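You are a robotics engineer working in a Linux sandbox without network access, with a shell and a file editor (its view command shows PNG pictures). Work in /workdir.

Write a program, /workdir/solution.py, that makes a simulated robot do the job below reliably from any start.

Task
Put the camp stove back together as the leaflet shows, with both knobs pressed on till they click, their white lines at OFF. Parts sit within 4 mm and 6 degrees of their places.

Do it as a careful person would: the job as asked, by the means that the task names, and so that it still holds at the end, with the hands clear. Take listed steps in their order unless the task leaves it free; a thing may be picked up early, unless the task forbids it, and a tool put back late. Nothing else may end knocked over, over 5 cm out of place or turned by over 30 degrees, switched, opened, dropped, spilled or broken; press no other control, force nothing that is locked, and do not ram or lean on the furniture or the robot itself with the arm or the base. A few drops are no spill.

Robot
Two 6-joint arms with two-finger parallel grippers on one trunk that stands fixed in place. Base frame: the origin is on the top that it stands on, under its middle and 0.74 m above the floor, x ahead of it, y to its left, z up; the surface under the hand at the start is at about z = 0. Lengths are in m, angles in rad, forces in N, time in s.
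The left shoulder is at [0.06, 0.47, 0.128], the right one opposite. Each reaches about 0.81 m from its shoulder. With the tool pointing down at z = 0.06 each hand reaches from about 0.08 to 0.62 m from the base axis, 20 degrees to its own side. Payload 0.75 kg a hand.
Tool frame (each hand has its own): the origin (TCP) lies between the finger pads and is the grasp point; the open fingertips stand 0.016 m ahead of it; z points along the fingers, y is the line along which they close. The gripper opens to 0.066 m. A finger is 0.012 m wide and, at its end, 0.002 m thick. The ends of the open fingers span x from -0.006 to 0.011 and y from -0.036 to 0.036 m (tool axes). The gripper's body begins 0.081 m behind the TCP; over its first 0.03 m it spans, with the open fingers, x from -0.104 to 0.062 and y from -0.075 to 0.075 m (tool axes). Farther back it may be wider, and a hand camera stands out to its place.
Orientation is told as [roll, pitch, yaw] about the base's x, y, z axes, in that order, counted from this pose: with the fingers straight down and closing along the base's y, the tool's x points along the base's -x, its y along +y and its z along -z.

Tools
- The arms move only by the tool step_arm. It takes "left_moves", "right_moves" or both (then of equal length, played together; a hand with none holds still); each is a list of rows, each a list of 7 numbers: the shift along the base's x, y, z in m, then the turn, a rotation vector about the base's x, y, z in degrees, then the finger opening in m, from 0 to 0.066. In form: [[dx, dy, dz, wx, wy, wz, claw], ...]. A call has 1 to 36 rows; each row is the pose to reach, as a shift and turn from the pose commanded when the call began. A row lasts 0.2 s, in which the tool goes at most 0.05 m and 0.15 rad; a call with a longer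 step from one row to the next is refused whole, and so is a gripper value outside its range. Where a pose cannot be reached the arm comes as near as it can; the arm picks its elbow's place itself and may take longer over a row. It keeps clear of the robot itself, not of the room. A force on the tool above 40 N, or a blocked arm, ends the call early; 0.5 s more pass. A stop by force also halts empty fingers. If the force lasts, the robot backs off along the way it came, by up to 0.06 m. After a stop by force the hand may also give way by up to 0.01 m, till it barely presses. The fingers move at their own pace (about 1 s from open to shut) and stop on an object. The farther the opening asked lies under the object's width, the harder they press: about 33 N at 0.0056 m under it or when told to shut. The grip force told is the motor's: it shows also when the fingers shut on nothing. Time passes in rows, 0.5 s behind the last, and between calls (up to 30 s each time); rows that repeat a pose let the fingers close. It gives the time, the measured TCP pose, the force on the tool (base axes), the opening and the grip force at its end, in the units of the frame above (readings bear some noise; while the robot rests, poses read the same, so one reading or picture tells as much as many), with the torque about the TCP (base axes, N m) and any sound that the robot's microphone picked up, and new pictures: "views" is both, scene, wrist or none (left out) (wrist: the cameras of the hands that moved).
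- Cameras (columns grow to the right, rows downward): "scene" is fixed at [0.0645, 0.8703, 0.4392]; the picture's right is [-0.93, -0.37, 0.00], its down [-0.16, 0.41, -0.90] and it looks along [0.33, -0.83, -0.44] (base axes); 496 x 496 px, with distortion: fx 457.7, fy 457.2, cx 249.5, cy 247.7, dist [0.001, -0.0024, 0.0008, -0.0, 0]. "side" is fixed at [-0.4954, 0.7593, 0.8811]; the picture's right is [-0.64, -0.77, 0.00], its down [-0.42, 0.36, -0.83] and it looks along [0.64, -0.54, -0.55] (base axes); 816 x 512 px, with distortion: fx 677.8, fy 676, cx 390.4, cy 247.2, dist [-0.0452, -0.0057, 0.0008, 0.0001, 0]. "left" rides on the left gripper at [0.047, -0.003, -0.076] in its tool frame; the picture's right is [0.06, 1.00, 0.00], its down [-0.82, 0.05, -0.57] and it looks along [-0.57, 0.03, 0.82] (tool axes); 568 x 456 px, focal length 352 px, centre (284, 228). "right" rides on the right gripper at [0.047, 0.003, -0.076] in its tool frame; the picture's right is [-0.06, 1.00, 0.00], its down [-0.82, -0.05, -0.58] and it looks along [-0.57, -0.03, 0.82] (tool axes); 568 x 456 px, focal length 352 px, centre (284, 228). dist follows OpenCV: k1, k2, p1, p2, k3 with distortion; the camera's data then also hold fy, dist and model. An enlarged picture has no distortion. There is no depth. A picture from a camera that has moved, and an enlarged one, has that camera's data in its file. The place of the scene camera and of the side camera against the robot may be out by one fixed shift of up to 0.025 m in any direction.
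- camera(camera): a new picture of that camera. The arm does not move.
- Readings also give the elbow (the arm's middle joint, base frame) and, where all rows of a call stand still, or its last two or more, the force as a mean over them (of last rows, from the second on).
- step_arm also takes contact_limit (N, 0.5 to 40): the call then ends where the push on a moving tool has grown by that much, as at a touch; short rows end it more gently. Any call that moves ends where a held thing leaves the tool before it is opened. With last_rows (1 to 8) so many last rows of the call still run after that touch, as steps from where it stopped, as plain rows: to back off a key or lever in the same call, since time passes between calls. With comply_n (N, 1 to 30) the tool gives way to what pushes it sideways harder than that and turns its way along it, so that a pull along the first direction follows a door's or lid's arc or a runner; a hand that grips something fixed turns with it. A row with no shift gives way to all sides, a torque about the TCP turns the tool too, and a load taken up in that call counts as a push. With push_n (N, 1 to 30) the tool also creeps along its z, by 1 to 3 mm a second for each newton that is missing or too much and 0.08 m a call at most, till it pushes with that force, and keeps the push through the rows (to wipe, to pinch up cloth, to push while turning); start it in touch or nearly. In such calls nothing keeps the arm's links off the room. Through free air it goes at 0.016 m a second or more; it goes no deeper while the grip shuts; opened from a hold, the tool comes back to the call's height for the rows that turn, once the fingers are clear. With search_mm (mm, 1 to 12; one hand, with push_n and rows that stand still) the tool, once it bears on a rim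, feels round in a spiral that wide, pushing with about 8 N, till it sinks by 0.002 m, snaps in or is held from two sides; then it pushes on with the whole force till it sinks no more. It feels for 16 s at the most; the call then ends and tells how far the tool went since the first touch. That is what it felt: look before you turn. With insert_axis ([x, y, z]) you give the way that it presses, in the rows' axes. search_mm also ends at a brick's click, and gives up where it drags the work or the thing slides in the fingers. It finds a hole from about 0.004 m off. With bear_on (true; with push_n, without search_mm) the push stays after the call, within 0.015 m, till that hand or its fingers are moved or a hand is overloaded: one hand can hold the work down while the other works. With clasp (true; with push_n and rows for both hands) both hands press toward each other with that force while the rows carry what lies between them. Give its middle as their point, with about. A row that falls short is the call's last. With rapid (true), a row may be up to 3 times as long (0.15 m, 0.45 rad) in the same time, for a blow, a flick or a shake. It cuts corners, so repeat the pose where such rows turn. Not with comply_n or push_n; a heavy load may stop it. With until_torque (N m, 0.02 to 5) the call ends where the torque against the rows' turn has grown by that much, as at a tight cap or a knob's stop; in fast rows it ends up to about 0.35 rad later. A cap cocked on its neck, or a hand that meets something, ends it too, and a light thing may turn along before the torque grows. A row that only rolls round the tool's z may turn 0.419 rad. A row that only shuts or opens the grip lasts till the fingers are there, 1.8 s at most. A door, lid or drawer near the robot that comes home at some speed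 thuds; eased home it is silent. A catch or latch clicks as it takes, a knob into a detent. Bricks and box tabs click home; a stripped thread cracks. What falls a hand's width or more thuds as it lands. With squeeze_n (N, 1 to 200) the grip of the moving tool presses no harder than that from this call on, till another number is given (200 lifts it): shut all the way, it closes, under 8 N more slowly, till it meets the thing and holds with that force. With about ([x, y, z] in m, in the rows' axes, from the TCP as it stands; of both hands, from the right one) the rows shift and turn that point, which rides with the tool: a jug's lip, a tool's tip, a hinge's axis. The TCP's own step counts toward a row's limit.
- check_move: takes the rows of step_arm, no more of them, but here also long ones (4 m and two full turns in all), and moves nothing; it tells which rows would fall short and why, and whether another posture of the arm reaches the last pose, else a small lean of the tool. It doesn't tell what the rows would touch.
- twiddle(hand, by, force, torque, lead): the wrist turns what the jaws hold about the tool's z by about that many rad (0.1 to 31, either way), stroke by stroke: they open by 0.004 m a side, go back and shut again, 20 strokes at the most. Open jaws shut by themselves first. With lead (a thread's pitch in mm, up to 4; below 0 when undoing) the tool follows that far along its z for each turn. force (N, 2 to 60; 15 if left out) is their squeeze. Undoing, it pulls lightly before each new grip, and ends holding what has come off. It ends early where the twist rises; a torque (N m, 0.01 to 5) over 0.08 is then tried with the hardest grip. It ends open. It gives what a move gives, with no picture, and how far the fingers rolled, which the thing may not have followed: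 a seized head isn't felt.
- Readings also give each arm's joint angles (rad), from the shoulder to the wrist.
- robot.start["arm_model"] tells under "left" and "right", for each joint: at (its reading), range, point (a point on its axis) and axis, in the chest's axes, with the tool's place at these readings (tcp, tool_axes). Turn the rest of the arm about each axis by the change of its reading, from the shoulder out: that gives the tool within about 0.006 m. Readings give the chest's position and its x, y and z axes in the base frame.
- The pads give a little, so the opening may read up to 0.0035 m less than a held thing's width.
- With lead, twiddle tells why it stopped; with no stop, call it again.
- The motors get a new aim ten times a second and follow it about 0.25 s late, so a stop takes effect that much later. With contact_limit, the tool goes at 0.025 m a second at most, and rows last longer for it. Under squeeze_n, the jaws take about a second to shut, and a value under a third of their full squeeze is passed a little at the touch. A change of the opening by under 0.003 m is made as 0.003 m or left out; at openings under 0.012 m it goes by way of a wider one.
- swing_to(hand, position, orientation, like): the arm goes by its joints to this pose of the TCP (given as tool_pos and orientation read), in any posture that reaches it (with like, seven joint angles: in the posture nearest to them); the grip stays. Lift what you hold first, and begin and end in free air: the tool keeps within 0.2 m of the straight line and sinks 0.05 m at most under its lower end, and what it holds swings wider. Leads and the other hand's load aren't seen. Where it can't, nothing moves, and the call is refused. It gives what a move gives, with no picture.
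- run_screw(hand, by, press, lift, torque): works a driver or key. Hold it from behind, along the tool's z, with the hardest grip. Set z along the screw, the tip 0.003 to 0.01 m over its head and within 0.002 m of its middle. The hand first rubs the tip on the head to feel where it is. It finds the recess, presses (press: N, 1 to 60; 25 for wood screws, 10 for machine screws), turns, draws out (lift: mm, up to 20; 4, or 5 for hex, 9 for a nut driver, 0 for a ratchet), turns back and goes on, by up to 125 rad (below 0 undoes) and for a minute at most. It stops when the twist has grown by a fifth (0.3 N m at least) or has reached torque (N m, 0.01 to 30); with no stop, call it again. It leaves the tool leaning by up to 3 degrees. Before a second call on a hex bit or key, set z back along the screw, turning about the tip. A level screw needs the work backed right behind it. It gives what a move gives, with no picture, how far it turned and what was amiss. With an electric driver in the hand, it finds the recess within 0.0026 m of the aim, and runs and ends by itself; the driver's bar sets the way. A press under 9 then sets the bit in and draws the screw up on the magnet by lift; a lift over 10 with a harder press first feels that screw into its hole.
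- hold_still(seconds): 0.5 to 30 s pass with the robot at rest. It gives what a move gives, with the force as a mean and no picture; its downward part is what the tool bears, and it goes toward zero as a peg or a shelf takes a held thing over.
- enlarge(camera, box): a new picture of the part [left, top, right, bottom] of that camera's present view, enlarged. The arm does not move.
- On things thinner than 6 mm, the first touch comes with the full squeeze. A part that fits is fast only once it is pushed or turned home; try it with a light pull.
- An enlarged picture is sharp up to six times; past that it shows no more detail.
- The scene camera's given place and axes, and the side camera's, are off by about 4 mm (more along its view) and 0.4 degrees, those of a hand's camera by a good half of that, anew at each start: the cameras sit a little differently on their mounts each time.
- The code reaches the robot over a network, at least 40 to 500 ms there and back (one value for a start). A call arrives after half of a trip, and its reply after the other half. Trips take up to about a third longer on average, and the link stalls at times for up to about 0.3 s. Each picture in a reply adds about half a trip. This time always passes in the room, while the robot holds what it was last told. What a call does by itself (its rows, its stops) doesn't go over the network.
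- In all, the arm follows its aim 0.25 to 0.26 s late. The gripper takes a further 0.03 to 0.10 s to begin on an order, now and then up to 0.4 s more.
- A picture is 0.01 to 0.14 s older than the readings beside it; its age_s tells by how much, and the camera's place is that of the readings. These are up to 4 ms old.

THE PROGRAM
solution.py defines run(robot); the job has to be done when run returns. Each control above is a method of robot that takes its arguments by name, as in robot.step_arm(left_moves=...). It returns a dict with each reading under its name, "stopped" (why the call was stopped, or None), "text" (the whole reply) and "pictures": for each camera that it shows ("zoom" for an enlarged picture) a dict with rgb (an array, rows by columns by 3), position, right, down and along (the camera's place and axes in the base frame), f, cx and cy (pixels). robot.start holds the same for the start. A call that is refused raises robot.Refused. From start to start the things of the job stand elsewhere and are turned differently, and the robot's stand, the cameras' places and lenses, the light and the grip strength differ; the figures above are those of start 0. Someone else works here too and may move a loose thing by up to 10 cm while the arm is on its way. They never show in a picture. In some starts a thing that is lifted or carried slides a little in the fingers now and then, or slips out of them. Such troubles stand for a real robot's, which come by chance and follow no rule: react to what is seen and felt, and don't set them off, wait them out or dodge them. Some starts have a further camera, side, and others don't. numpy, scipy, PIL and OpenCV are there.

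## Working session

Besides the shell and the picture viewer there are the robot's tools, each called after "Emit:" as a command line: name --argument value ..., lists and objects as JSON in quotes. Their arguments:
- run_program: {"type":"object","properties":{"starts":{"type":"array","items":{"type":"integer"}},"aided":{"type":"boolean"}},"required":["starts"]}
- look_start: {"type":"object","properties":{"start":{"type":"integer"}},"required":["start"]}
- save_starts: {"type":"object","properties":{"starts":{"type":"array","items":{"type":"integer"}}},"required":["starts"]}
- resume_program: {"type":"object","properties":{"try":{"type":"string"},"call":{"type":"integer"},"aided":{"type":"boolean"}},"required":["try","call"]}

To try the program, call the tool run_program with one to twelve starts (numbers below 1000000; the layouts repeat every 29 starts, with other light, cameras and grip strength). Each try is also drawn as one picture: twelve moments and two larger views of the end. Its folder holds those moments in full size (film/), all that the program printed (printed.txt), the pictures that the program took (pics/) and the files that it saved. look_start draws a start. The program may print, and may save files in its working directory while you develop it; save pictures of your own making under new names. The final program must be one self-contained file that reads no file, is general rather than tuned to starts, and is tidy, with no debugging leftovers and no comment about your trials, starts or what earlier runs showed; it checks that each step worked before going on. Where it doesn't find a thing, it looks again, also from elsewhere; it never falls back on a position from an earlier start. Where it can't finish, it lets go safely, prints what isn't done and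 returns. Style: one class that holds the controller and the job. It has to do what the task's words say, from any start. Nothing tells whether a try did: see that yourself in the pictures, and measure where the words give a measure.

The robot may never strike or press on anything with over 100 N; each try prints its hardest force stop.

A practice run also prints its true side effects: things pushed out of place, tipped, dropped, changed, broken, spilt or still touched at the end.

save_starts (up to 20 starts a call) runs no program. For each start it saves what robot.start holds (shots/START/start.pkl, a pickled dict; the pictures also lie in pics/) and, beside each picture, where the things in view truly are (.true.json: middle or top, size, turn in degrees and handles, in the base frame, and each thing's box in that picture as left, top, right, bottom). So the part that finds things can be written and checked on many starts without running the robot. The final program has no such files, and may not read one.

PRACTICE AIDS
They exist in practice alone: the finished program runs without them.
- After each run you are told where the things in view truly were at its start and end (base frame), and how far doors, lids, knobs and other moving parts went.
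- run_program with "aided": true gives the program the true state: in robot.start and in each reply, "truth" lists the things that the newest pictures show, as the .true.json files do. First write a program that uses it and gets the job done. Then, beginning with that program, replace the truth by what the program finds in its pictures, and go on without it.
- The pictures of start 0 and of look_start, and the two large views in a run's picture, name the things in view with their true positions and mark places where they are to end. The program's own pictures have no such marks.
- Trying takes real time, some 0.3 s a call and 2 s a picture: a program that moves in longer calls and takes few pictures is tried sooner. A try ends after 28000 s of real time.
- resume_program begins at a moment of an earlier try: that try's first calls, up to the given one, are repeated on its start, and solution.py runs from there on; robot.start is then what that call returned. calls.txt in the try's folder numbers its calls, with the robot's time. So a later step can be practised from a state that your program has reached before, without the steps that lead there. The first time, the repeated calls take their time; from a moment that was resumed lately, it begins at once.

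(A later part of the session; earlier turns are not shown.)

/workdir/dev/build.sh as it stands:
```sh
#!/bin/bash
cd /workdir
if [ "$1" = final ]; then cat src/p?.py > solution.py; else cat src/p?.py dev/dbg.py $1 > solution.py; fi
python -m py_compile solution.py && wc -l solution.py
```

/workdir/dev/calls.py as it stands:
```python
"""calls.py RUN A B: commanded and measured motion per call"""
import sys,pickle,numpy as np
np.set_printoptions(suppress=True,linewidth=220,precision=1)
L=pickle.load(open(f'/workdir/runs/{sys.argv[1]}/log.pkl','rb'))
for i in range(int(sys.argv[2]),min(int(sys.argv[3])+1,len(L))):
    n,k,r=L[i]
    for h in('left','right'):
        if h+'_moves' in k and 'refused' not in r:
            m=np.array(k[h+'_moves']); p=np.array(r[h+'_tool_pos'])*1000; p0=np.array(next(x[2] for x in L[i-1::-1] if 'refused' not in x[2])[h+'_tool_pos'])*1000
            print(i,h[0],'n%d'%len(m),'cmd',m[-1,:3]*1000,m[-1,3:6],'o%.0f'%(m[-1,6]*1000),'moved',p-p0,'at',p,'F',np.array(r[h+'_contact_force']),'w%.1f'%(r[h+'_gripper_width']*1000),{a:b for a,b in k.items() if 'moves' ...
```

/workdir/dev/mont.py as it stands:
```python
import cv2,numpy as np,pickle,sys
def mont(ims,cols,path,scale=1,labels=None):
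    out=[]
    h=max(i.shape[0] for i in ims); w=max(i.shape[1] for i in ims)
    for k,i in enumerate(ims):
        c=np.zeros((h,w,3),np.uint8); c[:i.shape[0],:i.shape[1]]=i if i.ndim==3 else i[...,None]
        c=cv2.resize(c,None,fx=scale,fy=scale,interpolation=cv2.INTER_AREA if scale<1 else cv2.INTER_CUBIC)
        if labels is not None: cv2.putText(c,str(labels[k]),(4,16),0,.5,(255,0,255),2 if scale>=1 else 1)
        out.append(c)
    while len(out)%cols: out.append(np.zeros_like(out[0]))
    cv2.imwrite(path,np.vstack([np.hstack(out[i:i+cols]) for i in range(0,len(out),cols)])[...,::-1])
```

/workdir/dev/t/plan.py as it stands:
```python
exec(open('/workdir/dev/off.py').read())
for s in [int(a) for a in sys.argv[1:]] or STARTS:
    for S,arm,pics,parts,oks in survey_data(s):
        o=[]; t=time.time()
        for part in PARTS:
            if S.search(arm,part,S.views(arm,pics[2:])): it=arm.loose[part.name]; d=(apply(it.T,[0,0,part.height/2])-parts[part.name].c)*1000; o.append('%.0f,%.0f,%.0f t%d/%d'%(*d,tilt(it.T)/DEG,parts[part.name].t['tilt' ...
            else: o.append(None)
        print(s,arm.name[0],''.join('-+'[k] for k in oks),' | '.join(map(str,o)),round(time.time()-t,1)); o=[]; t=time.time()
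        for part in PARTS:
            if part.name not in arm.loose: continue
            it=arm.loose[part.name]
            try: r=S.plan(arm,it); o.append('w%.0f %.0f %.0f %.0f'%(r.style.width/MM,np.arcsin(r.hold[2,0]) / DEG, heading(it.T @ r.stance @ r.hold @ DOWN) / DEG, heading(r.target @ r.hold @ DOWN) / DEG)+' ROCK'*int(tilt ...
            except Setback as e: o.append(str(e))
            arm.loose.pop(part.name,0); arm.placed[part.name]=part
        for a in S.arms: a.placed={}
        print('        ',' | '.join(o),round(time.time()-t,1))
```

```bash
cd /workdir && (timeout 500 python dev/t/plan.py 2>&1 | cut -c1-190 | head -24); ls shots/3 shots/3/pics; ls runs/024_start30 | head; ls runs/024_start30/pics | head -8
```

```text
2 l ++++ 2,7,1 t1/0 | 4,11,2 t8/0 | 6,8,-1 t1/0 | 15,7,-2 t8/5 | 3,-7,-2 t0/0 | 15,-6,-3 t0/0 | -5,-5,12 t3/0 2.2
         w4 -0 -30 -30 | w48 -10 -48 -45 | w54 -10 -14 -45 | w57 -10 0 -45 | w6 -10 0 -90 | w11 -0 -0 0 | w3 -10 -91 0 0.4
2 r ++++ -1,0,-0 t0/0 | -1,-0,-3 t1/0 | -2,0,0 t1/0 | -1,-0,-1 t6/5 | -1,0,-1 t0/0 | -1,1,1 t8/0 | 1,-0,-3 t0/0 1.4
         w4 -0 13 45 | w48 10 70 45 | w54 -0 -2 45 | w57 -0 42 45 | w6 -0 1 0 | w11 -0 -88 0 | w3 -0 91 0 0.5
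4 l ++++ -1,-0,0 t0/0 | 1,-0,2 t7/0 | -0,-0,-1 t3/0 | -0,-0,-2 t5/0 | -1,0,-0 t0/0 | -1,0,0 t1/0 | -2,-0,2 t1/0 1.2
         w4 -0 -14 -45 | w48 10 5 -30 | w54 -0 7 -45 | w57 -0 -45 -45 | w6 -0 9 -90 | w11 -0 4 0 | w3 -10 -81 0 0.3
4 r ++++ -1,0,-3 t0/0 | -1,-0,-2 t10/12 | -1,-0,-3 t1/0 | -0,0,-3 t0/0 | -1,0,-3 t0/0 | 1,-0,-4 t2/0 | -1,0,-2 t0/0 1.4
         w4 -0 31 45 | w48 10 0 -15 | w54 -0 -3 45 | w57 -0 45 45 | w6 -10 -2 90 | w36 -15 -11 30 REST | w3 -0 88 0 ROCK 1.0
5 l +++- -2,0,1 t1/0 | -1,-0,-2 t4/0 | -2,-0,-2 t1/0 | -1,0,-1 t1/0 | -1,0,-1 t0/0 | -1,1,-3 t0/0 | -6,2,5 t1/0 1.2
         w4 -0 -49 -60 | w48 -0 -28 -45 | w54 -0 -17 -45 | w57 -0 -56 -45 | w6 -10 1 -90 | w11 -0 -39 0 | w3 -10 -89 0 ROCK 0.3
5 r ++++ -1,0,-1 t0/0 | -1,0,-2 t13/15 | -1,-1,-2 t0/0 | -0,-0,-3 t2/0 | -1,-0,-3 t0/0 | -3,4,1 t12/19 | 1,-0,-5 t0/0 1.2
         w4 -0 15 45 | w48 10 -9 45 | w54 -0 -1 45 | w57 -0 62 45 | w6 -0 0 0 | w11 -0 0 0 | w3 -0 90 0 ROCK 0.4
6 l ++++ -1,0,-1 t0/0 | -1,-0,-1 t1/0 | -1,1,-2 t0/0 | -1,-1,-1 t0/0 | -0,-1,-2 t0/0 | -2,-1,1 t1/0 | -0,-2,-3 t1/0 1.4
         w4 -0 -18 -45 | w48 20 -46 15 | w54 -0 0 -45 | w57 -0 -47 -45 | w6 -0 2 -90 | w11 -0 2 0 | w3 -0 -87 0 ROCK 0.5
6 r ++++ -1,-0,-3 t0/0 | -1,-0,-3 t2/0 | -1,-0,-2 t1/0 | -1,-1,-2 t20/21 | -1,0,-2 t0/0 | -0,0,-2 t0/0 | 0,1,-4 t0/0 1.2
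         w4 -0 46 60 | w48 -0 40 45 | w54 -0 2 45 | w57 10 86 -15 | w6 -10 -0 90 | w11 -0 60 180 | w3 -10 89 0 0.4
7 l ++++ -1,-0,-2 t1/0 | -0,-1,3 t2/0 | -0,-0,-3 t0/0 | -1,-0,-1 t0/0 | -0,-0,-1 t0/0 | -1,-0,0 t1/0 | -1,-0,1 t1/0 1.2
         w4 -0 -30 -45 | w48 -0 -59 -60 | w54 -0 -13 -60 | w57 -0 -63 -45 | w6 -10 2 -90 | w11 -0 -17 180 | w3 -0 -88 0 0.3
7 r ++++ -2,-1,-0 t1/0 | -3,1,-1 t1/0 | -3,-3,-2 t9/3 | -1,-2,-4 t9/0 | -1,-1,-4 t0/0 | -2,-0,-3 t2/0 | -4,0,0 t0/0 1.1
         w4 -0 30 60 | w48 10 55 45 | w54 -0 45 45 | w57 -0 -87 45 | w6 -0 2 90 | w11 -10 43 180 | w3 -0 -88 0 0.5
9 l +++- -0,-0,-2 t1/0 | -1,1,-3 t9/14 | 1,-0,-2 t3/0 | 1,1,-4 t0/0 | -0,-0,-3 t0/0 | -0,0,-3 t2/0 | -3,1,2 t1/0 1.2
         w4 -0 -30 -45 | w48 30 -1 45 | w54 -0 -14 -45 | w57 -0 -52 -45 | w6 -10 1 -90 | w11 10 127 0 | w3 -0 -89 0 0.8
9 r ++++ -1,0,-0 t0/0 | -1,0,-1 t1/0 | -1,-0,-3 t0/0 | -1,-0,-4 t6/0 | -1,-0,-2 t0/0 | -1,-0,-2 t24/23 | -5,1,3 t1/0 1.2
         w4 -0 31 45 | w48 -0 44 45 | w54 -0 -2 45 | w57 10 -43 45 | w6 -0 2 0 | w36 15 85 90 REST | w3 -10 92 0 0.8
shots/3:
pics
start.pkl

shots/3/pics:
000_left.json
000_left.png
000_left.true.json
000_right.json
000_right.png
000_right.true.json
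000_scene.json
000_scene.png
000_scene.true.json
000_side.json
000_side.png
000_side.true.json
calls.txt
film
film.png
log.pkl
pics
printed.txt
solution.py
trace.txt
000_left.json
000_left.png
000_right.json
000_right.png
000_scene.json
000_scene.png
000_side.json
000_side.png
```

```bash
cd /workdir && dev/build.sh && rm -rf src_v025 && cp -r src src_v025
```

```text
1577 solution.py
```

Emit:
run_program --starts '[58,60,61,62,64,65,68,70,71,72,74,75]'

```text
start 58: the program ran to its end; ended at 635 s after 444 calls; force stops 0; side effects: none; picture: runs/025_start58/film.png
truly, at the start (base frame, m): steel drip ring middle [0.281, 0.28, 0.017], turned 89.0 degrees; grey burner base middle [0.216, 0.382, 0.015], turned -101.0 degrees; brass flame ring middle [0.343, 0.409, 0.019], turned -91.0 degrees; black burner disc middle [0.423, 0.408, 0.018], turned -91.0 degrees; black pan support middle [0.476, 0.277, 0.042], turned -91.0 degrees; green wind shield middle [0.589, 0.315, 0.056], turned -1.0 degrees; steel drip ring middle [0.326, -0.354, 0.017], turned -93.0 degrees; grey burner base middle [0.104, -0.302, 0.01], turned -42.0 degrees; brass flame ring middle [0.229, -0.516, 0.013], turned 29.0 degrees; black burner disc middle [0.434, -0.495, 0.018], turned -93.0 degrees; black pan support middle [0.496, -0.368, 0.042], turned -93.0 degrees; green wind shield middle [0.605, -0.414, 0.056], turned -3.0 degrees; red gas knob middle [0.541, 0.41, 0.021], turned -177.0 degrees; red gas knob middle [0.532, -0.528, 0.021], turned -106.0 degrees; green camp stove middle [0.374, -0.039, 0.048], turned -90.0 degrees; left stove parts board middle [0.417, 0.318, 0.017], turned -91.0 degrees
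truly, at the end (base frame, m): steel drip ring middle [0.401, 0.059, 0.069], turned 87.0 degrees; grey burner base middle [0.402, 0.06, 0.08], turned -63.0 degrees; brass flame ring middle [0.401, 0.059, 0.092], turned -123.0 degrees; black burner disc middle [0.401, 0.059, 0.102], turned -77.0 degrees; black pan support middle [0.402, 0.06, 0.094], turned -180.0 degrees; green wind shield middle [0.394, 0.155, 0.108], turned 90.0 degrees; steel drip ring middle [0.401, -0.137, 0.069], turned -71.0 degrees; grey burner base middle [0.402, -0.137, 0.08], turned -73.0 degrees; brass flame ring middle [0.402, -0.137, 0.092], turned 70.0 degrees; black burner disc middle [0.402, -0.137, 0.102], turned -105.0 degrees; black pan support middle [0.401, -0.137, 0.094], turned -90.0 degrees; green wind shield middle [0.393, -0.234, 0.108], turned -90.0 degrees; red gas knob middle [0.279, 0.059, 0.073], turned -90.0 degrees; red gas knob middle [0.279, -0.137, 0.073], turned -89.0 degrees; left stove parts board middle [0.42, 0.317, 0.017], turned -91.0 degrees; right stove parts board middle [0.437, -0.405, 0.017], turned -93.0 degrees
The stove is assembled.

start 60: the program ran to its end; ended at 586 s after 513 calls; force stops 0; side effects: none; picture: runs/025_start60/film.png
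truly, at the start (base frame, m): steel drip ring middle [0.314, 0.281, 0.017], turned -90.0 degrees; grey burner base middle [0.158, 0.355, 0.01], turned 100.0 degrees; brass flame ring middle [0.284, 0.39, 0.017], turned 25.0 degrees; black burner disc middle [0.386, 0.423, 0.017], turned 171.0 degrees; black pan support middle [0.484, 0.286, 0.042], turned -90.0 degrees; green wind shield middle [0.596, 0.326, 0.056], turned 0.0 degrees; steel drip ring middle [0.314, -0.359, 0.017], turned -90.0 degrees; grey burner base middle [0.121, -0.284, 0.01], turned 85.0 degrees; brass flame ring middle [0.349, -0.494, 0.019], turned -90.0 degrees; black burner disc middle [0.59, -0.542, 0.008], turned 94.0 degrees; black pan support middle [0.484, -0.364, 0.042], turned -90.0 degrees; green wind shield middle [0.596, -0.404, 0.056], turned 0.0 degrees; red gas knob middle [0.509, 0.416, 0.021], turned -90.0 degrees; red gas knob middle [0.501, -0.512, 0.021], turned -180.0 degrees; green camp stove middle [0.374, -0.039, 0.048], turned -90.0 degrees; left stove parts board middle [0.424, 0.326, 0.017], turned -90.0 degrees
truly, at the end (base frame, m): steel drip ring middle [0.401, 0.06, 0.069], turned -104.0 degrees; brass flame ring middle [0.402, 0.06, 0.092], turned -3.0 degrees; black burner disc middle [0.403, 0.06, 0.102], turned 151.0 degrees; black pan support middle [0.403, 0.058, 0.094], turned -180.0 degrees; green wind shield middle [0.395, 0.155, 0.108], turned 90.0 degrees; steel drip ring middle [0.402, -0.137, 0.069], turned -57.0 degrees; grey burner base middle [0.402, -0.137, 0.08], turned 51.0 degrees; brass flame ring middle [0.402, -0.137, 0.092], turned -46.0 degrees; black burner disc middle [0.402, -0.138, 0.102], turned 79.0 degrees; black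 pan support middle [0.401, -0.136, 0.094], turned -90.0 degrees; green wind shield middle [0.395, -0.234, 0.108], turned -90.0 degrees; red gas knob middle [0.279, 0.059, 0.073], turned -90.0 degrees; red gas knob middle [0.279, -0.137, 0.073], turned -90.0 degrees; right stove parts board middle [0.426, -0.405, 0.017], turned -90.0 degrees; left stove parts board middle [0.427, 0.327, 0.017], turned -90.0 degrees; green camp stove middle [0.374, -0.039, 0.048], turned -90.0 degrees
The stove is assembled.

start 61: the program ran to its end; ended at 527 s after 414 calls; force stops 0; side effects: none; picture: runs/025_start61/film.png
truly, at the start (base frame, m): steel drip ring middle [0.26, 0.319, 0.017], turned 166.0 degrees; grey burner base middle [0.251, 0.446, 0.018], turned -47.0 degrees; brass flame ring middle [0.324, 0.475, 0.019], turned -83.0 degrees; black burner disc middle [0.403, 0.485, 0.018], turned -83.0 degrees; black pan support middle [0.475, 0.363, 0.042], turned -83.0 degrees; green wind shield middle [0.58, 0.418, 0.056], turned 7.0 degrees; steel drip ring middle [0.336, -0.315, 0.017], turned -87.0 degrees; grey burner base middle [0.176, -0.238, 0.01], turned 20.0 degrees; brass flame ring middle [0.331, -0.462, 0.017], turned 49.0 degrees; black burner disc middle [0.458, -0.444, 0.018], turned -87.0 degrees; black pan support middle [0.506, -0.312, 0.042], turned -87.0 degrees; green wind shield middle [0.62, -0.346, 0.056], turned 3.0 degrees; red gas knob middle [0.474, 0.476, 0.021], turned 171.0 degrees; red gas knob middle [0.558, -0.454, 0.021], turned 118.0 degrees; left stove parts board middle [0.41, 0.395, 0.017], turned -83.0 degrees; green camp stove middle [0.374, 0.011, 0.048], turned -90.0 degrees
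truly, at the end (base frame, m): steel drip ring middle [0.402, 0.11, 0.069], turned 147.0 degrees; grey burner base middle [0.402, 0.109, 0.08], turned -82.0 degrees; brass flame ring middle [0.402, 0.11, 0.092], turned -126.0 degrees; black burner disc middle [0.402, 0.11, 0.102], turned -76.0 degrees; black pan support middle [0.401, 0.11, 0.094], turned 180.0 degrees; green wind shield middle [0.394, 0.205, 0.108], turned 90.0 degrees; steel drip ring middle [0.401, -0.087, 0.069], turned -56.0 degrees; grey burner base middle [0.402, -0.087, 0.08], turned -2.0 degrees; brass flame ring middle [0.402, -0.087, 0.092], turned 89.0 degrees; black burner disc middle [0.402, -0.087, 0.102], turned -104.0 degrees; black pan support middle [0.401, -0.088, 0.094], turned 0.0 degrees; green wind shield middle [0.394, -0.184, 0.108], turned -90.0 degrees; red gas knob middle [0.279, 0.109, 0.073], turned -90.0 degrees; red gas knob middle [0.279, -0.087, 0.073], turned -90.0 degrees; left stove parts board middle [0.41, 0.395, 0.017], turned -83.0 degrees; right stove parts board middle [0.449, -0.355, 0.017], turned -87.0 degrees
The stove is assembled.

start 62: the program ran to its end; ended at 624 s after 515 calls; force stops 0; side effects: none; picture: runs/025_start62/film.png
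truly, at the start (base frame, m): steel drip ring middle [0.33, 0.351, 0.017], turned -38.0 degrees; grey burner base middle [0.213, 0.485, 0.01], turned -30.0 degrees; brass flame ring middle [0.309, 0.482, 0.017], turned 177.0 degrees; black burner disc middle [0.438, 0.485, 0.018], turned -82.0 degrees; black pan support middle [0.511, 0.364, 0.042], turned -82.0 degrees; green wind shield middle [0.616, 0.42, 0.056], turned 8.0 degrees; steel drip ring middle [0.307, -0.287, 0.017], turned 89.0 degrees; grey burner base middle [0.22, -0.407, 0.014], turned -130.0 degrees; brass flame ring middle [0.349, -0.451, 0.019], turned -92.0 degrees; black burner disc middle [0.429, -0.454, 0.018], turned -92.0 degrees; black pan support middle [0.49, -0.327, 0.042], turned -92.0 degrees; green wind shield middle [0.6, -0.371, 0.056], turned -2.0 degrees; red gas knob middle [0.518, 0.471, 0.021], turned -86.0 degrees; red gas knob middle [0.557, -0.438, 0.021], turned 49.0 degrees; green camp stove middle [0.374, 0.011, 0.048], turned -90.0 degrees; left stove parts board middle [0.446, 0.395, 0.017], turned -82.0 degrees
truly, at the end (base frame, m): steel drip ring middle [0.402, 0.109, 0.069], turned -71.0 degrees; grey burner base middle [0.402, 0.11, 0.08], turned -92.0 degrees; brass flame ring middle [0.402, 0.109, 0.092], turned 130.0 degrees; black burner disc middle [0.402, 0.109, 0.102], turned -138.0 degrees; black pan support middle [0.402, 0.109, 0.094], turned 180.0 degrees; green wind shield middle [0.395, 0.205, 0.108], turned 90.0 degrees; steel drip ring middle [0.401, -0.088, 0.069], turned 102.0 degrees; grey burner base middle [0.402, -0.087, 0.08], turned -172.0 degrees; brass flame ring middle [0.402, -0.088, 0.092], turned -50.0 degrees; black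 burner disc middle [0.402, -0.088, 0.102], turned -47.0 degrees; black pan support middle [0.401, -0.088, 0.094], turned 0.0 degrees; green wind shield middle [0.394, -0.183, 0.108], turned -90.0 degrees; red gas knob middle [0.279, 0.109, 0.073], turned -91.0 degrees; red gas knob middle [0.279, -0.087, 0.073], turned -89.0 degrees; right stove parts board middle [0.428, -0.365, 0.017], turned -93.0 degrees; left stove parts board middle [0.448, 0.395, 0.017], turned -81.0 degrees
The stove is assembled.

start 64: the program ran to its end; ended at 664 s after 464 calls; force stops 0; side effects: none; picture: runs/025_start64/film.png
truly, at the start (base frame, m): steel drip ring middle [0.325, 0.329, 0.017], turned -87.0 degrees; grey burner base middle [0.162, 0.374, 0.01], turned 87.0 degrees; brass flame ring middle [0.354, 0.465, 0.019], turned -87.0 degrees; black burner disc middle [0.434, 0.469, 0.018], turned -87.0 degrees; black pan support middle [0.495, 0.341, 0.042], turned -87.0 degrees; green wind shield middle [0.605, 0.386, 0.056], turned 3.0 degrees; steel drip ring middle [0.324, -0.307, 0.017], turned 83.0 degrees; grey burner base middle [0.189, -0.21, 0.01], turned 141.0 degrees; brass flame ring middle [0.274, -0.471, 0.017], turned -74.0 degrees; black burner disc middle [0.44, -0.49, 0.012], turned -105.0 degrees; black pan support middle [0.484, -0.314, 0.042], turned -90.0 degrees; green wind shield middle [0.596, -0.354, 0.056], turned 0.0 degrees; red gas knob middle [0.514, 0.472, 0.021], turned -87.0 degrees; red gas knob middle [0.55, -0.465, 0.021], turned 149.0 degrees; green camp stove middle [0.374, 0.011, 0.048], turned -90.0 degrees; stove leaflet middle [0.635, 0.009, 0.133], turned -88.0 degrees
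truly, at the end (base frame, m): steel drip ring middle [0.402, 0.109, 0.069], turned -115.0 degrees; grey burner base middle [0.402, 0.11, 0.08], turned 151.0 degrees; brass flame ring middle [0.401, 0.11, 0.092], turned -141.0 degrees; black burner disc middle [0.401, 0.11, 0.102], turned -77.0 degrees; black pan support middle [0.401, 0.11, 0.094], turned -180.0 degrees; green wind shield middle [0.394, 0.206, 0.108], turned 90.0 degrees; steel drip ring middle [0.401, -0.087, 0.069], turned 112.0 degrees; grey burner base middle [0.402, -0.087, 0.08], turned 145.0 degrees; brass flame ring middle [0.402, -0.088, 0.092], turned -26.0 degrees; black burner disc middle [0.403, -0.088, 0.102], turned 158.0 degrees; black pan support middle [0.401, -0.087, 0.094], turned 0.0 degrees; green wind shield middle [0.394, -0.183, 0.108], turned -90.0 degrees; red gas knob middle [0.279, 0.109, 0.073], turned -91.0 degrees; red gas knob middle [0.279, -0.087, 0.073], turned -90.0 degrees; right stove parts board middle [0.428, -0.354, 0.017], turned -90.0 degrees; left stove parts board middle [0.434, 0.379, 0.017], turned -87.0 degrees
The stove is assembled.

start 65: the program ran to its end; ended at 735 s after 472 calls; force stops 0; side effects: none; picture: runs/025_start65/film.png
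truly, at the start (base frame, m): steel drip ring middle [0.281, 0.268, 0.017], turned 4.0 degrees; grey burner base middle [0.138, 0.323, 0.01], turned -54.0 degrees; brass flame ring middle [0.321, 0.421, 0.019], turned -87.0 degrees; black burner disc middle [0.401, 0.425, 0.018], turned -87.0 degrees; black pan support middle [0.463, 0.298, 0.042], turned -87.0 degrees; green wind shield middle [0.572, 0.343, 0.056], turned 3.0 degrees; steel drip ring middle [0.27, -0.41, 0.017], turned -87.0 degrees; grey burner base middle [0.097, -0.265, 0.01], turned -18.0 degrees; brass flame ring middle [0.272, -0.517, 0.017], turned 111.0 degrees; black burner disc middle [0.393, -0.538, 0.018], turned -87.0 degrees; black pan support middle [0.44, -0.405, 0.042], turned -87.0 degrees; green wind shield middle [0.555, -0.438, 0.056], turned 3.0 degrees; red gas knob middle [0.485, 0.411, 0.021], turned 74.0 degrees; red gas knob middle [0.496, -0.526, 0.021], turned 132.0 degrees; green camp stove middle [0.324, -0.039, 0.048], turned -90.0 degrees; stove leaflet middle [0.578, -0.03, 0.133], turned -91.0 degrees
truly, at the end (base frame, m): steel drip ring middle [0.351, 0.059, 0.069], turned -5.0 degrees; grey burner base middle [0.352, 0.059, 0.08], turned -45.0 degrees; brass flame ring middle [0.352, 0.058, 0.092], turned -135.0 degrees; black burner disc middle [0.352, 0.058, 0.102], turned -77.0 degrees; black pan support middle [0.352, 0.058, 0.094], turned -180.0 degrees; green wind shield middle [0.343, 0.155, 0.108], turned 90.0 degrees; steel drip ring middle [0.352, -0.138, 0.069], turned -62.0 degrees; grey burner base middle [0.352, -0.137, 0.08], turned -15.0 degrees; brass flame ring middle [0.352, -0.138, 0.092], turned 163.0 degrees; black burner disc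 middle [0.351, -0.137, 0.102], turned -104.0 degrees; black pan support middle [0.351, -0.138, 0.094], turned 0.0 degrees; green wind shield middle [0.343, -0.233, 0.108], turned 90.0 degrees; red gas knob middle [0.229, 0.059, 0.073], turned -89.0 degrees; red gas knob middle [0.229, -0.137, 0.073], turned -89.0 degrees; left stove parts board middle [0.406, 0.334, 0.017], turned -87.0 degrees; right stove parts board middle [0.386, -0.448, 0.017], turned -87.0 degrees
The stove is assembled.

start 68: the program ran to its end; ended at 564 s after 479 calls; force stops 0; side effects: none; picture: runs/025_start68/film.png
truly, at the start (base frame, m): steel drip ring middle [0.314, 0.281, 0.017], turned -90.0 degrees; grey burner base middle [0.184, 0.332, 0.01], turned 171.0 degrees; brass flame ring middle [0.349, 0.416, 0.019], turned -90.0 degrees; black burner disc middle [0.429, 0.416, 0.018], turned -90.0 degrees; black pan support middle [0.484, 0.286, 0.042], turned -90.0 degrees; green wind shield middle [0.596, 0.326, 0.056], turned 0.0 degrees; steel drip ring middle [0.314, -0.359, 0.017], turned -90.0 degrees; grey burner base middle [0.215, -0.465, 0.014], turned 114.0 degrees; brass flame ring middle [0.349, -0.494, 0.019], turned -90.0 degrees; black burner disc middle [0.429, -0.494, 0.018], turned -90.0 degrees; black pan support middle [0.497, -0.363, 0.042], turned 170.0 degrees; green wind shield middle [0.596, -0.404, 0.056], turned 0.0 degrees; red gas knob middle [0.552, 0.426, 0.021], turned -61.0 degrees; red gas knob middle [0.55, -0.527, 0.021], turned -81.0 degrees; green camp stove middle [0.374, -0.039, 0.048], turned -90.0 degrees; stove leaflet middle [0.623, -0.033, 0.133], turned -91.0 degrees
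truly, at the end (base frame, m): steel drip ring middle [0.401, 0.06, 0.069], turned -102.0 degrees; grey burner base middle [0.402, 0.059, 0.08], turned 175.0 degrees; brass flame ring middle [0.402, 0.06, 0.092], turned -117.0 degrees; black burner disc middle [0.401, 0.06, 0.102], turned -85.0 degrees; black pan support middle [0.403, 0.059, 0.094], turned -180.0 degrees; green wind shield middle [0.395, 0.155, 0.108], turned 90.0 degrees; steel drip ring middle [0.402, -0.138, 0.069], turned -78.0 degrees; grey burner base middle [0.402, -0.137, 0.08], turned 106.0 degrees; brass flame ring middle [0.402, -0.138, 0.092], turned -45.0 degrees; black burner disc middle [0.402, -0.138, 0.102], turned -41.0 degrees; black pan support middle [0.402, -0.137, 0.094], turned -180.0 degrees; green wind shield middle [0.394, -0.234, 0.108], turned -90.0 degrees; red gas knob middle [0.279, 0.059, 0.073], turned -90.0 degrees; red gas knob middle [0.279, -0.137, 0.073], turned -90.0 degrees; right stove parts board middle [0.424, -0.404, 0.017], turned -90.0 degrees; left stove parts board middle [0.428, 0.327, 0.017], turned -90.0 degrees
The stove is assembled.

start 70: the program ran to its end; ended at 566 s after 429 calls; force stops 0; side effects: none; picture: runs/025_start70/film.png
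truly, at the start (base frame, m): steel drip ring middle [0.199, 0.334, 0.017], turned 84.0 degrees; grey burner base middle [0.195, 0.469, 0.018], turned 142.0 degrees; brass flame ring middle [0.299, 0.465, 0.019], turned -88.0 degrees; black burner disc middle [0.379, 0.468, 0.018], turned -88.0 degrees; black pan support middle [0.427, 0.315, 0.042], turned 99.0 degrees; green wind shield middle [0.55, 0.385, 0.056], turned 2.0 degrees; steel drip ring middle [0.29, -0.308, 0.017], turned -92.0 degrees; grey burner base middle [0.24, -0.442, 0.018], turned -92.0 degrees; brass flame ring middle [0.32, -0.444, 0.019], turned -92.0 degrees; black burner disc middle [0.495, -0.457, 0.016], turned 92.0 degrees; black pan support middle [0.459, -0.319, 0.042], turned -92.0 degrees; green wind shield middle [0.57, -0.363, 0.056], turned -2.0 degrees; red gas knob middle [0.491, 0.489, 0.021], turned 14.0 degrees; red gas knob middle [0.566, -0.487, 0.021], turned -4.0 degrees; green camp stove middle [0.324, 0.011, 0.048], turned -90.0 degrees; left stove parts board middle [0.378, 0.378, 0.017], turned -88.0 degrees
truly, at the end (base frame, m): steel drip ring middle [0.352, 0.108, 0.069], turned 87.0 degrees; grey burner base middle [0.352, 0.11, 0.08], turned 120.0 degrees; brass flame ring middle [0.351, 0.11, 0.092], turned -129.0 degrees; black burner disc middle [0.352, 0.11, 0.102], turned -146.0 degrees; black pan support middle [0.353, 0.108, 0.094], turned 0.0 degrees; green wind shield middle [0.344, 0.205, 0.108], turned 90.0 degrees; steel drip ring middle [0.352, -0.088, 0.069], turned -81.0 degrees; grey burner base middle [0.351, -0.087, 0.08], turned -45.0 degrees; brass flame ring middle [0.351, -0.087, 0.092], turned -34.0 degrees; black burner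 disc middle [0.35, -0.087, 0.102], turned 147.0 degrees; black pan support middle [0.351, -0.087, 0.094], turned 0.0 degrees; green wind shield middle [0.343, -0.183, 0.108], turned -90.0 degrees; red gas knob middle [0.229, 0.109, 0.073], turned -90.0 degrees; red gas knob middle [0.229, -0.087, 0.073], turned -90.0 degrees; right stove parts board middle [0.4, -0.358, 0.017], turned -92.0 degrees; left stove parts board middle [0.384, 0.379, 0.017], turned -88.0 degrees
The stove is assembled.

start 71: the program ran to its end; ended at 716 s after 549 calls; force stops 0; side effects: none; picture: runs/025_start71/film.png
truly, at the start (base frame, m): steel drip ring middle [0.258, 0.283, 0.017], turned -156.0 degrees; grey burner base middle [0.231, 0.427, 0.017], turned 116.0 degrees; brass flame ring middle [0.35, 0.427, 0.019], turned -86.0 degrees; black burner disc middle [0.43, 0.433, 0.018], turned -86.0 degrees; black pan support middle [0.494, 0.307, 0.042], turned -86.0 degrees; green wind shield middle [0.603, 0.355, 0.056], turned 4.0 degrees; steel drip ring middle [0.314, -0.359, 0.017], turned -90.0 degrees; grey burner base middle [0.226, -0.482, 0.016], turned -178.0 degrees; brass flame ring middle [0.349, -0.494, 0.019], turned -90.0 degrees; black burner disc middle [0.432, -0.54, 0.012], turned 132.0 degrees; black pan support middle [0.484, -0.364, 0.042], turned -90.0 degrees; green wind shield middle [0.596, -0.404, 0.056], turned 0.0 degrees; red gas knob middle [0.531, 0.429, 0.021], turned 143.0 degrees; red gas knob middle [0.551, -0.493, 0.021], turned 165.0 degrees; green camp stove middle [0.374, -0.039, 0.048], turned -90.0 degrees; stove leaflet middle [0.639, -0.037, 0.133], turned -90.0 degrees
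truly, at the end (base frame, m): steel drip ring middle [0.402, 0.06, 0.069], turned -168.0 degrees; grey burner base middle [0.402, 0.06, 0.08], turned 170.0 degrees; brass flame ring middle [0.402, 0.059, 0.092], turned -123.0 degrees; black burner disc middle [0.402, 0.059, 0.102], turned -95.0 degrees; black pan support middle [0.402, 0.06, 0.094], turned 180.0 degrees; green wind shield middle [0.395, 0.155, 0.108], turned 90.0 degrees; steel drip ring middle [0.401, -0.137, 0.069], turned -72.0 degrees; grey burner base middle [0.402, -0.137, 0.08], turned -169.0 degrees; brass flame ring middle [0.402, -0.136, 0.092], turned -42.0 degrees; black burner disc middle [0.402, -0.136, 0.102], turned 93.0 degrees; black pan support middle [0.402, -0.138, 0.094], turned -90.0 degrees; green wind shield middle [0.393, -0.235, 0.108], turned -90.0 degrees; red gas knob middle [0.279, 0.059, 0.073], turned -90.0 degrees; red gas knob middle [0.279, -0.137, 0.073], turned -90.0 degrees; right stove parts board middle [0.433, -0.404, 0.017], turned -90.0 degrees; left stove parts board middle [0.436, 0.343, 0.017], turned -86.0 degrees
The stove is assembled.

start 72: the program ran to its end; ended at 619 s after 445 calls; force stops 0; side effects: none; picture: runs/025_start72/film.png
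truly, at the start (base frame, m): steel drip ring middle [0.267, 0.339, 0.017], turned -111.0 degrees; grey burner base middle [0.255, 0.467, 0.018], turned -86.0 degrees; brass flame ring middle [0.335, 0.473, 0.019], turned -86.0 degrees; black burner disc middle [0.415, 0.478, 0.018], turned -86.0 degrees; black pan support middle [0.479, 0.352, 0.042], turned -86.0 degrees; green wind shield middle [0.588, 0.4, 0.056], turned 4.0 degrees; steel drip ring middle [0.319, -0.314, 0.017], turned -90.0 degrees; grey burner base middle [0.215, -0.264, 0.01], turned -175.0 degrees; brass flame ring middle [0.354, -0.449, 0.019], turned -90.0 degrees; black burner disc middle [0.467, -0.473, 0.016], turned -95.0 degrees; black pan support middle [0.489, -0.319, 0.042], turned -90.0 degrees; green wind shield middle [0.601, -0.36, 0.056], turned 0.0 degrees; red gas knob middle [0.483, 0.469, 0.021], turned -29.0 degrees; red gas knob middle [0.543, -0.462, 0.021], turned 121.0 degrees; green camp stove middle [0.374, 0.011, 0.048], turned -90.0 degrees; stove leaflet middle [0.621, -0.001, 0.133], turned -89.0 degrees
truly, at the end (base frame, m): steel drip ring middle [0.401, 0.109, 0.069], turned -144.0 degrees; grey burner base middle [0.402, 0.11, 0.08], turned -130.0 degrees; brass flame ring middle [0.402, 0.109, 0.092], turned -133.0 degrees; black burner disc middle [0.402, 0.11, 0.102], turned -136.0 degrees; black pan support middle [0.402, 0.11, 0.094], turned -90.0 degrees; green wind shield middle [0.393, 0.205, 0.108], turned 90.0 degrees; steel drip ring middle [0.402, -0.087, 0.069], turned -59.0 degrees; grey burner base middle [0.401, -0.087, 0.08], turned 172.0 degrees; brass flame ring middle [0.402, -0.088, 0.092], turned -40.0 degrees; black burner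 disc middle [0.403, -0.088, 0.102], turned -77.0 degrees; black pan support middle [0.402, -0.088, 0.094], turned 0.0 degrees; green wind shield middle [0.395, -0.183, 0.108], turned -90.0 degrees; red gas knob middle [0.279, 0.109, 0.073], turned -91.0 degrees; red gas knob middle [0.279, -0.087, 0.073], turned -90.0 degrees; right stove parts board middle [0.429, -0.359, 0.017], turned -90.0 degrees; left stove parts board middle [0.421, 0.388, 0.017], turned -86.0 degrees
The stove is assembled.

start 74: the program ran to its end; ended at 700 s after 555 calls; force stops 0; side effects: none; picture: runs/025_start74/film.png
truly, at the start (base frame, m): steel drip ring middle [0.311, 0.286, 0.017], turned 164.0 degrees; grey burner base middle [0.251, 0.433, 0.018], turned 154.0 degrees; brass flame ring middle [0.335, 0.42, 0.019], turned -74.0 degrees; black burner disc middle [0.429, 0.427, 0.018], turned -85.0 degrees; black pan support middle [0.495, 0.302, 0.042], turned -85.0 degrees; green wind shield middle [0.603, 0.352, 0.056], turned 5.0 degrees; steel drip ring middle [0.328, -0.357, 0.017], turned -93.0 degrees; grey burner base middle [0.275, -0.49, 0.018], turned -93.0 degrees; brass flame ring middle [0.355, -0.494, 0.019], turned -93.0 degrees; black burner disc middle [0.429, -0.545, 0.012], turned 75.0 degrees; black pan support middle [0.497, -0.372, 0.042], turned -93.0 degrees; green wind shield middle [0.606, -0.419, 0.056], turned -3.0 degrees; red gas knob middle [0.509, 0.434, 0.021], turned -85.0 degrees; red gas knob middle [0.534, -0.537, 0.021], turned -171.0 degrees; green camp stove middle [0.374, -0.039, 0.048], turned -90.0 degrees; left stove parts board middle [0.432, 0.337, 0.017], turned -85.0 degrees
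truly, at the end (base frame, m): steel drip ring middle [0.402, 0.058, 0.069], turned 145.0 degrees; grey burner base middle [0.402, 0.059, 0.08], turned 122.0 degrees; brass flame ring middle [0.401, 0.059, 0.092], turned -96.0 degrees; black burner disc middle [0.4, 0.059, 0.102], turned -97.0 degrees; black pan support middle [0.402, 0.059, 0.094], turned 180.0 degrees; green wind shield middle [0.393, 0.155, 0.108], turned 90.0 degrees; steel drip ring middle [0.402, -0.136, 0.069], turned -79.0 degrees; grey burner base middle [0.402, -0.137, 0.08], turned -34.0 degrees; brass flame ring middle [0.401, -0.137, 0.092], turned -45.0 degrees; black burner disc middle [0.401, -0.137, 0.102], turned 30.0 degrees; black pan support middle [0.403, -0.136, 0.094], turned -90.0 degrees; green wind shield middle [0.393, -0.231, 0.108], turned -90.0 degrees; red gas knob middle [0.279, 0.059, 0.073], turned -91.0 degrees; red gas knob middle [0.279, -0.137, 0.073], turned -90.0 degrees; left stove parts board middle [0.443, 0.333, 0.017], turned -84.0 degrees; right stove parts board middle [0.44, -0.409, 0.017], turned -94.0 degrees
The stove is assembled.

start 75: the program ran to its end; ended at 588 s after 500 calls; force stops 0; side effects: none; picture: runs/025_start75/film.png
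truly, at the start (base frame, m): steel drip ring middle [0.271, 0.282, 0.017], turned -90.0 degrees; grey burner base middle [0.145, 0.345, 0.01], turned -130.0 degrees; brass flame ring middle [0.263, 0.396, 0.017], turned 77.0 degrees; black burner disc middle [0.387, 0.416, 0.018], turned -90.0 degrees; black pan support middle [0.441, 0.286, 0.042], turned -90.0 degrees; green wind shield middle [0.553, 0.325, 0.056], turned 0.0 degrees; steel drip ring middle [0.264, -0.366, 0.017], turned -88.0 degrees; grey burner base middle [0.238, -0.47, 0.018], turned 97.0 degrees; brass flame ring middle [0.304, -0.499, 0.019], turned -88.0 degrees; black burner disc middle [0.44, -0.518, 0.016], turned 33.0 degrees; black pan support middle [0.434, -0.364, 0.042], turned -88.0 degrees; green wind shield middle [0.547, -0.4, 0.056], turned 2.0 degrees; red gas knob middle [0.453, 0.397, 0.021], turned -17.0 degrees; red gas knob middle [0.54, -0.533, 0.018], turned -134.0 degrees; green camp stove middle [0.324, -0.039, 0.048], turned -90.0 degrees; left stove parts board middle [0.381, 0.326, 0.017], turned -90.0 degrees
truly, at the end (base frame, m): steel drip ring middle [0.351, 0.058, 0.069], turned -104.0 degrees; grey burner base middle [0.351, 0.059, 0.08], turned -173.0 degrees; brass flame ring middle [0.352, 0.06, 0.092], turned 35.0 degrees; black burner disc middle [0.352, 0.06, 0.102], turned -60.0 degrees; black pan support middle [0.351, 0.06, 0.094], turned -90.0 degrees; green wind shield middle [0.344, 0.153, 0.108], turned 90.0 degrees; steel drip ring middle [0.351, -0.137, 0.069], turned -57.0 degrees; grey burner base middle [0.352, -0.137, 0.08], turned 149.0 degrees; brass flame ring middle [0.352, -0.136, 0.092], turned -33.0 degrees; black burner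 disc middle [0.352, -0.137, 0.102], turned 123.0 degrees; black pan support middle [0.351, -0.138, 0.094], turned 0.0 degrees; green wind shield middle [0.343, -0.233, 0.108], turned -90.0 degrees; red gas knob middle [0.229, 0.059, 0.073], turned -90.0 degrees; red gas knob middle [0.229, -0.137, 0.073], turned -90.0 degrees; left stove parts board middle [0.379, 0.326, 0.017], turned -90.0 degrees; right stove parts board middle [0.375, -0.407, 0.017], turned -88.0 degrees
The stove is assembled.
```

```bash
cd /workdir; for r in runs/025_*; do echo "== $r"; awk '/ plan /{p=$4" "$5" "$6} /SETBACK|FAILED|REFUSED|REST|thud|False/{print "  ["p"]", substr($0,1,170)}' $r/trace.txt; done
```

```text
== runs/025_start58
  [left knob w36] #289 t406 plan left knob w36 lean -0 pick -26 place -90 REST tip 0
  [left knob w36] #291 t409 plan left knob w36 lean -0 pick -26 place -90 REST tip 0
== runs/025_start60
  [right drip ring] #64 t79 insert FAILED
  [left burner base] #116 t130 insert FAILED
  [left burner disc] #242 t266 insert FAILED
  [left knob w11] #369 refit SETBACK it is not where it was
  [left knob w11] #369 pick SETBACK it is not where it was
== runs/025_start61
== runs/025_start62
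  [left drip ring] #38 t52 measure_held False seen+ m0.17 w4.0 rot[-0.8  1.3  0.6] pos[ -4.  -57.4 -23.5] off rot[ 0.1 -2.1  0.3] pos[ 1.6  0.9 -2.8]
  [right flame ring] #182 t218 insert FAILED
  [left knob w11] #333 refit SETBACK it is not where it was
  [left knob w11] #333 pick SETBACK it is not where it was
  [right knob w36] #371 t442 plan right knob w36 lean -15 pick 20 place 30 REST tip 0
  [right knob w36] #373 t446 plan right knob w36 lean -15 pick 20 place 30 REST tip 0
  [right knob w11] #417 t504 insert FAILED
== runs/025_start64
  [left burner base] #87 t130 insert FAILED
  [right burner disc] #248 refit SETBACK it is not where it was
  [right burner disc] #248 pick SETBACK it is not where it was
  [left pan support] #275 t394 insert FAILED
== runs/025_start65
  [left drip ring] #36 t61 insert FAILED
  [right knob w11] #374 t593 insert FAILED
== runs/025_start68
  [right drip ring] #45 refit SETBACK it is not where it was
  [right drip ring] #45 pick SETBACK it is not where it was
  [left knob w36] #313 t363 plan left knob w36 lean -0 pick -2 place -90 REST tip 0
  [left knob w36] #315 t366 plan left knob w36 lean -0 pick -3 place -90 REST tip 0
== runs/025_start70
  [left drip ring] #39 t56 measure_held False seen- m0.20 w2.9 rot[-0.8 -0.2  0.3] pos[ -4.   58.3 -25. ] off rot[-0.3  0.4  0.3] pos[ 1.9  1.2 -1.9]
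== runs/025_start71
  [left drip ring] #39 t56 measure_held False seen+ m0.16 w2.9 rot[-0.6  1.2  0.5] pos[ -5.2 -56.9 -22.8] off rot[ 0.2 -1.2  0.5] pos[-0.8  0.2 -0.3]
  [left pan support] #267 t347 insert FAILED
  [right pan support] #315 t401 insert FAILED
  [left knob w36] #337 t427 plan left knob w36 lean -0 pick -4 place -90 REST tip 0
  [left knob w36] #339 t430 plan left knob w36 lean -0 pick -7 place -90 REST tip 0
  [right knob w36] #395 t513 plan right knob w36 lean -15 pick 46 place 30 REST tip 0
  [left wind shield] #481 t632 insert FAILED
== runs/025_start72
  [left drip ring] #40 t60 measure_held False seen+ m0.21 w3.3 rot[-0.9  1.  -0.4] pos[ -6.7 -56.9 -22.3] off rot[ 0.5 -1.8  2. ] pos[ 2.4  0.  -1.9]
  [right drip ring] #49 refit SETBACK it is not where it was
  [right drip ring] #49 pick SETBACK it is not where it was
  [right pan support] #302 t408 insert FAILED
== runs/025_start74
  [left drip ring] #31 t46 insert FAILED
  [left drip ring] #49 t62 measure_held False seen+ m0.18 w3.1 rot[-0.3  0.7  1.6] pos[ -2.4 -56.8 -23.1] off rot[ 0.2  0.8 -0.1] pos[ 1.1 -0.1 -2. ]
  [left burner base] #84 t104 search left burner base False
  [left burner base] #84 inspect SETBACK it is not where it was
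  [left burner base] #84 pick SETBACK it is not where it was
  [left burner base] #90 t114 plan left burner base w48 lean -120 pick 19 place -75 REST tip 75
  [left burner base] #92 t119 plan left burner base w48 lean 105 pick 24 place 15 REST tip 75
  [left burner base] #95 refit SETBACK it is not where it was
  [left burner base] #95 pick SETBACK it is not where it was
  [left burner base] #101 t132 search left burner base False
  [left burner base] #103 t136 search left burner base False
  [left burner base] #105 t141 plan left burner base w48 lean -135 pick -30 place -45 REST tip 75
  [left burner base] #107 inspect SETBACK it is not where it was
  [left burner base] #107 pick SETBACK it is not where it was
  [left burner base] #111 t152 plan left burner base w48 lean -135 pick 59 place -45 REST tip 75
  [left burner base] #113 t156 plan left burner base w48 lean -135 pick 52 place -45 REST tip 75
  [left burner base] #121 pick SETBACK the fingers missed it
  [left burner base] #125 t170 plan left burner base w48 lean -135 pick 52 place -45 REST tip 75
  [left burner base] #127 inspect SETBACK it is not where it was
  [left burner base] #127 pick SETBACK it is not where it was
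  [right knob w36] #397 t503 plan right knob w36 lean -0 pick -19 place 90 REST tip 0
  [right knob w36] #399 t507 plan right knob w36 lean -0 pick 10 place 90 REST tip 0
  [left wind shield] #462 pick SETBACK it slipped out of the fingers
== runs/025_start75
  [left pan support] #267 pick SETBACK it slipped out of the fingers
  [right pan support] #331 t376 insert FAILED
  [right knob w36] #376 t437 plan right knob w36 lean 15 pick 80 place 90 REST tip 0
```

```bash
cd /workdir && awk '/DONE right drip/{f=1} f{print substr($0,1,200)} /DONE left burner base/{exit}' runs/025_start74/trace.txt; grep "search left" runs/025_start74/trace.txt | head -7; grep -n "views" runs/025_start74/calls.txt | head -3; cat dev/mp.py | head -20
```

```text
#82 t102 install DONE right drip ring
#82 t102 plan left burner base w48 lean -0 pick -15 place -45
#84 t104 search left burner base False
#84 inspect SETBACK it is not where it was
#84 pick SETBACK it is not where it was
#90 t114 search left burner base [336.7 418.7  29.2] tilt 168 head -66
#90 t114 plan left burner base w48 lean -120 pick 19 place -75 REST tip 75
#92 t119 inspect [350.2 425.3  40. ] tilt 112 head -61
#92 t119 plan left burner base w48 lean 105 pick 24 place 15 REST tip 75
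#95 refit SETBACK it is not where it was
#95 pick SETBACK it is not where it was
#101 t132 search left burner base False
#103 t136 search left burner base False
#105 t141 search left burner base [334.4 423.8  56.9] tilt 166 head -113
#105 t141 plan left burner base w48 lean -135 pick -30 place -45 REST tip 75
#107 t145 search left burner base [343.3 418.4  44.9] tilt 179 head -69
#107 inspect SETBACK it is not where it was
#107 pick SETBACK it is not where it was
#111 t152 plan left burner base w48 lean -135 pick 59 place -45 REST tip 75
#113 t156 inspect [344.1 426.6  42.5] tilt 180 head 37
#113 t156 plan left burner base w48 lean -135 pick 52 place -45 REST tip 75
#115 t160 refit m0.57 [343.3 425.6  39.4] tilt 180 head 76
#120 t164 approach short -1.0 aside 0.6
#121 pick SETBACK the fingers missed it
#125 t170 plan left burner base w48 lean -135 pick 52 place -45 REST tip 75
#127 t172 search left burner base [249.7 422.8   6.9] tilt 1 head 2
#127 t172 search left flame ring [326.7 405.9   8.7] tilt 5 head -1
#127 inspect SETBACK it is not where it was
#127 pick SETBACK it is not where it was
#131 t179 plan left burner base w48 lean -0 pick -13 place -45
#133 t183 inspect [252.1 424.    7.7] tilt 1 head 2
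#133 t183 plan left burner base w48 lean -0 pick -13 place -45
#135 t186 refit m0.61 [252.1 424.2   7.9] tilt 0 head 2
#139 t190 approach short 0.8 aside 0.3
#143 t197 measure_held True seen+ m0.29 w46.0 rot[-1.   2.1  0. ] pos[ -2.7  -0.1 -24.3] off rot[-0.8  4.1 -0.1] pos[-1.4  0.3 42.2]
#148 t201 approach short -2.8 aside 0.5
#149 t202 measure_held True seen+ m0.30 w46.0 rot[-0.8  2.2 -0. ] pos[ -2.7  -0.  -24.2] off rot[-0.4 -0.4  0.2] pos[-0.4 -0.3 18.8]
#151 t204 approach short 0.7 aside 0.9
#155 t207 measure_held True seen+ m0.65 w46.0 rot[-0.2  0.6 -0. ] pos[ -2.7   0.1 -24.1] off rot[ 0.6 -3.5 -0.1] pos[-0.1 -0.1  0.1]
# placed rot[-0.   0.8 -0. ] pos[-0.2 -0.4 -1.5] 0.64
#160 t215 install DONE left burner base
#16 t24 search left drip ring [314.1 284.4   7.4] tilt 2 head 2
#16 t24 search left burner base [254.1 432.2   7.2] tilt 1 head 0
#16 t24 search left flame ring [338.2 418.6  10.6] tilt 2 head 0
#16 t24 search left burner disc [433.1 424.5   8.2] tilt 2 head -4
#16 t24 search left pan support [498.4 299.4   7.1] tilt 0 head 5
#16 t24 search left knob [513.2 431.4   6.2] tilt 4 head 4
#16 t24 search left wind shield [608.2 349.    4.2] tilt 0 head 95
"""mp.py SCALE run:call[:cam] ... -> /tmp/a.png"""
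import sys,pickle,cv2,numpy as np
sys.path.insert(0,'/workdir/dev')
from mont import mont
scale=float(sys.argv[1]); ims=[];lab=[];C={}
for a in sys.argv[2:]:
    run,calls=a.split(':')
    L=C.setdefault(run,None) or pickle.load(open(f'/workdir/runs/{run}/log.pkl','rb')); C[run]=L
    for i in calls.split(','):
        for c,p in L[int(i)][2].get('pictures',{}).items():
            ims.append((255*(cv2.imdecode(p['rgb'],1)/255)**.8).astype(np.uint8)); lab.append(f'{run[9:]} {i} {c}')
mont(ims,min(len(ims),int(1750/(568*scale))),'/tmp/a.png',scale,lab)
```

```bash
cd /workdir && python dev/mp.py 0.75 025_start74:84,90,92,95,101,103,105,107,113,115,127,133; python dev/calls.py 025_start74 116 124 | cut -c1-170
```

```text
116 l n1 cmd [ -6.  -11.6 -12. ] [-0.1  0.5  0.5] o66 moved [ -6.5  -9.4 -12.4] at [363.9 455.   66.7] F [2.1 1.7 2.5] w66.0  
117 l n1 cmd [ -7.7 -10.1 -12.3] [ 0.  -0.1  0.1] o66 moved [ -6.9  -9.9 -11.6] at [357.  445.1  55.1] F [2.2 0.7 2.4] w66.0  
118 l n1 cmd [-3.9 -5.1 -6.8] [ 0.2 -0.   0.3] o66 moved [-4.4 -6.1 -7.5] at [352.6 439.   47.6] F [3.1 2.  3. ] w66.0  
119 l n1 cmd [-1.7 -2.  -3.3] [ 0.  -0.1 -0.1] o66 moved [-1.5 -1.6 -2.9] at [351.1 437.4  44.7] F [2.2 1.5 2.9] w66.0  
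120 l n1 cmd [-1.8 -2.6 -2.9] [-0.1 -0.2 -0.2] o66 moved [-1.6 -3.3 -3.8] at [349.5 434.1  40.9] F [3.4 0.7 2.4] w66.0  
121 l n1 cmd [ 0.  0. -0.] [-0.  0.  0.] o0 moved [-0.2  0.2  1. ] at [349.3 434.3  41.9] F [1.4 2.9 3.6] w0.0  
122 l n1 cmd [-0.  0.  0.] [ 0. -0.  0.] o15 moved [ 0.  -0.1  0. ] at [349.3 434.2  41.9] F [-4.  -0.8 -0.7] w15.0  
123 l n3 cmd [19.4 24.6 29.3] [ 0.7 -0.3  0.2] o15 moved [14.8 20.8 23.5] at [364.1 455.   65.4] F [-4.8 -1.8 -1.9] w15.0  
124 l n2 cmd [ 0.7 -0.2 49.2] [ 0.3 -1.7  0.1] o66 moved [ 1.2  1.8 41.8] at [365.3 456.8 107.2] F [-1.2 -1.2 -5.1] w66.0  
```

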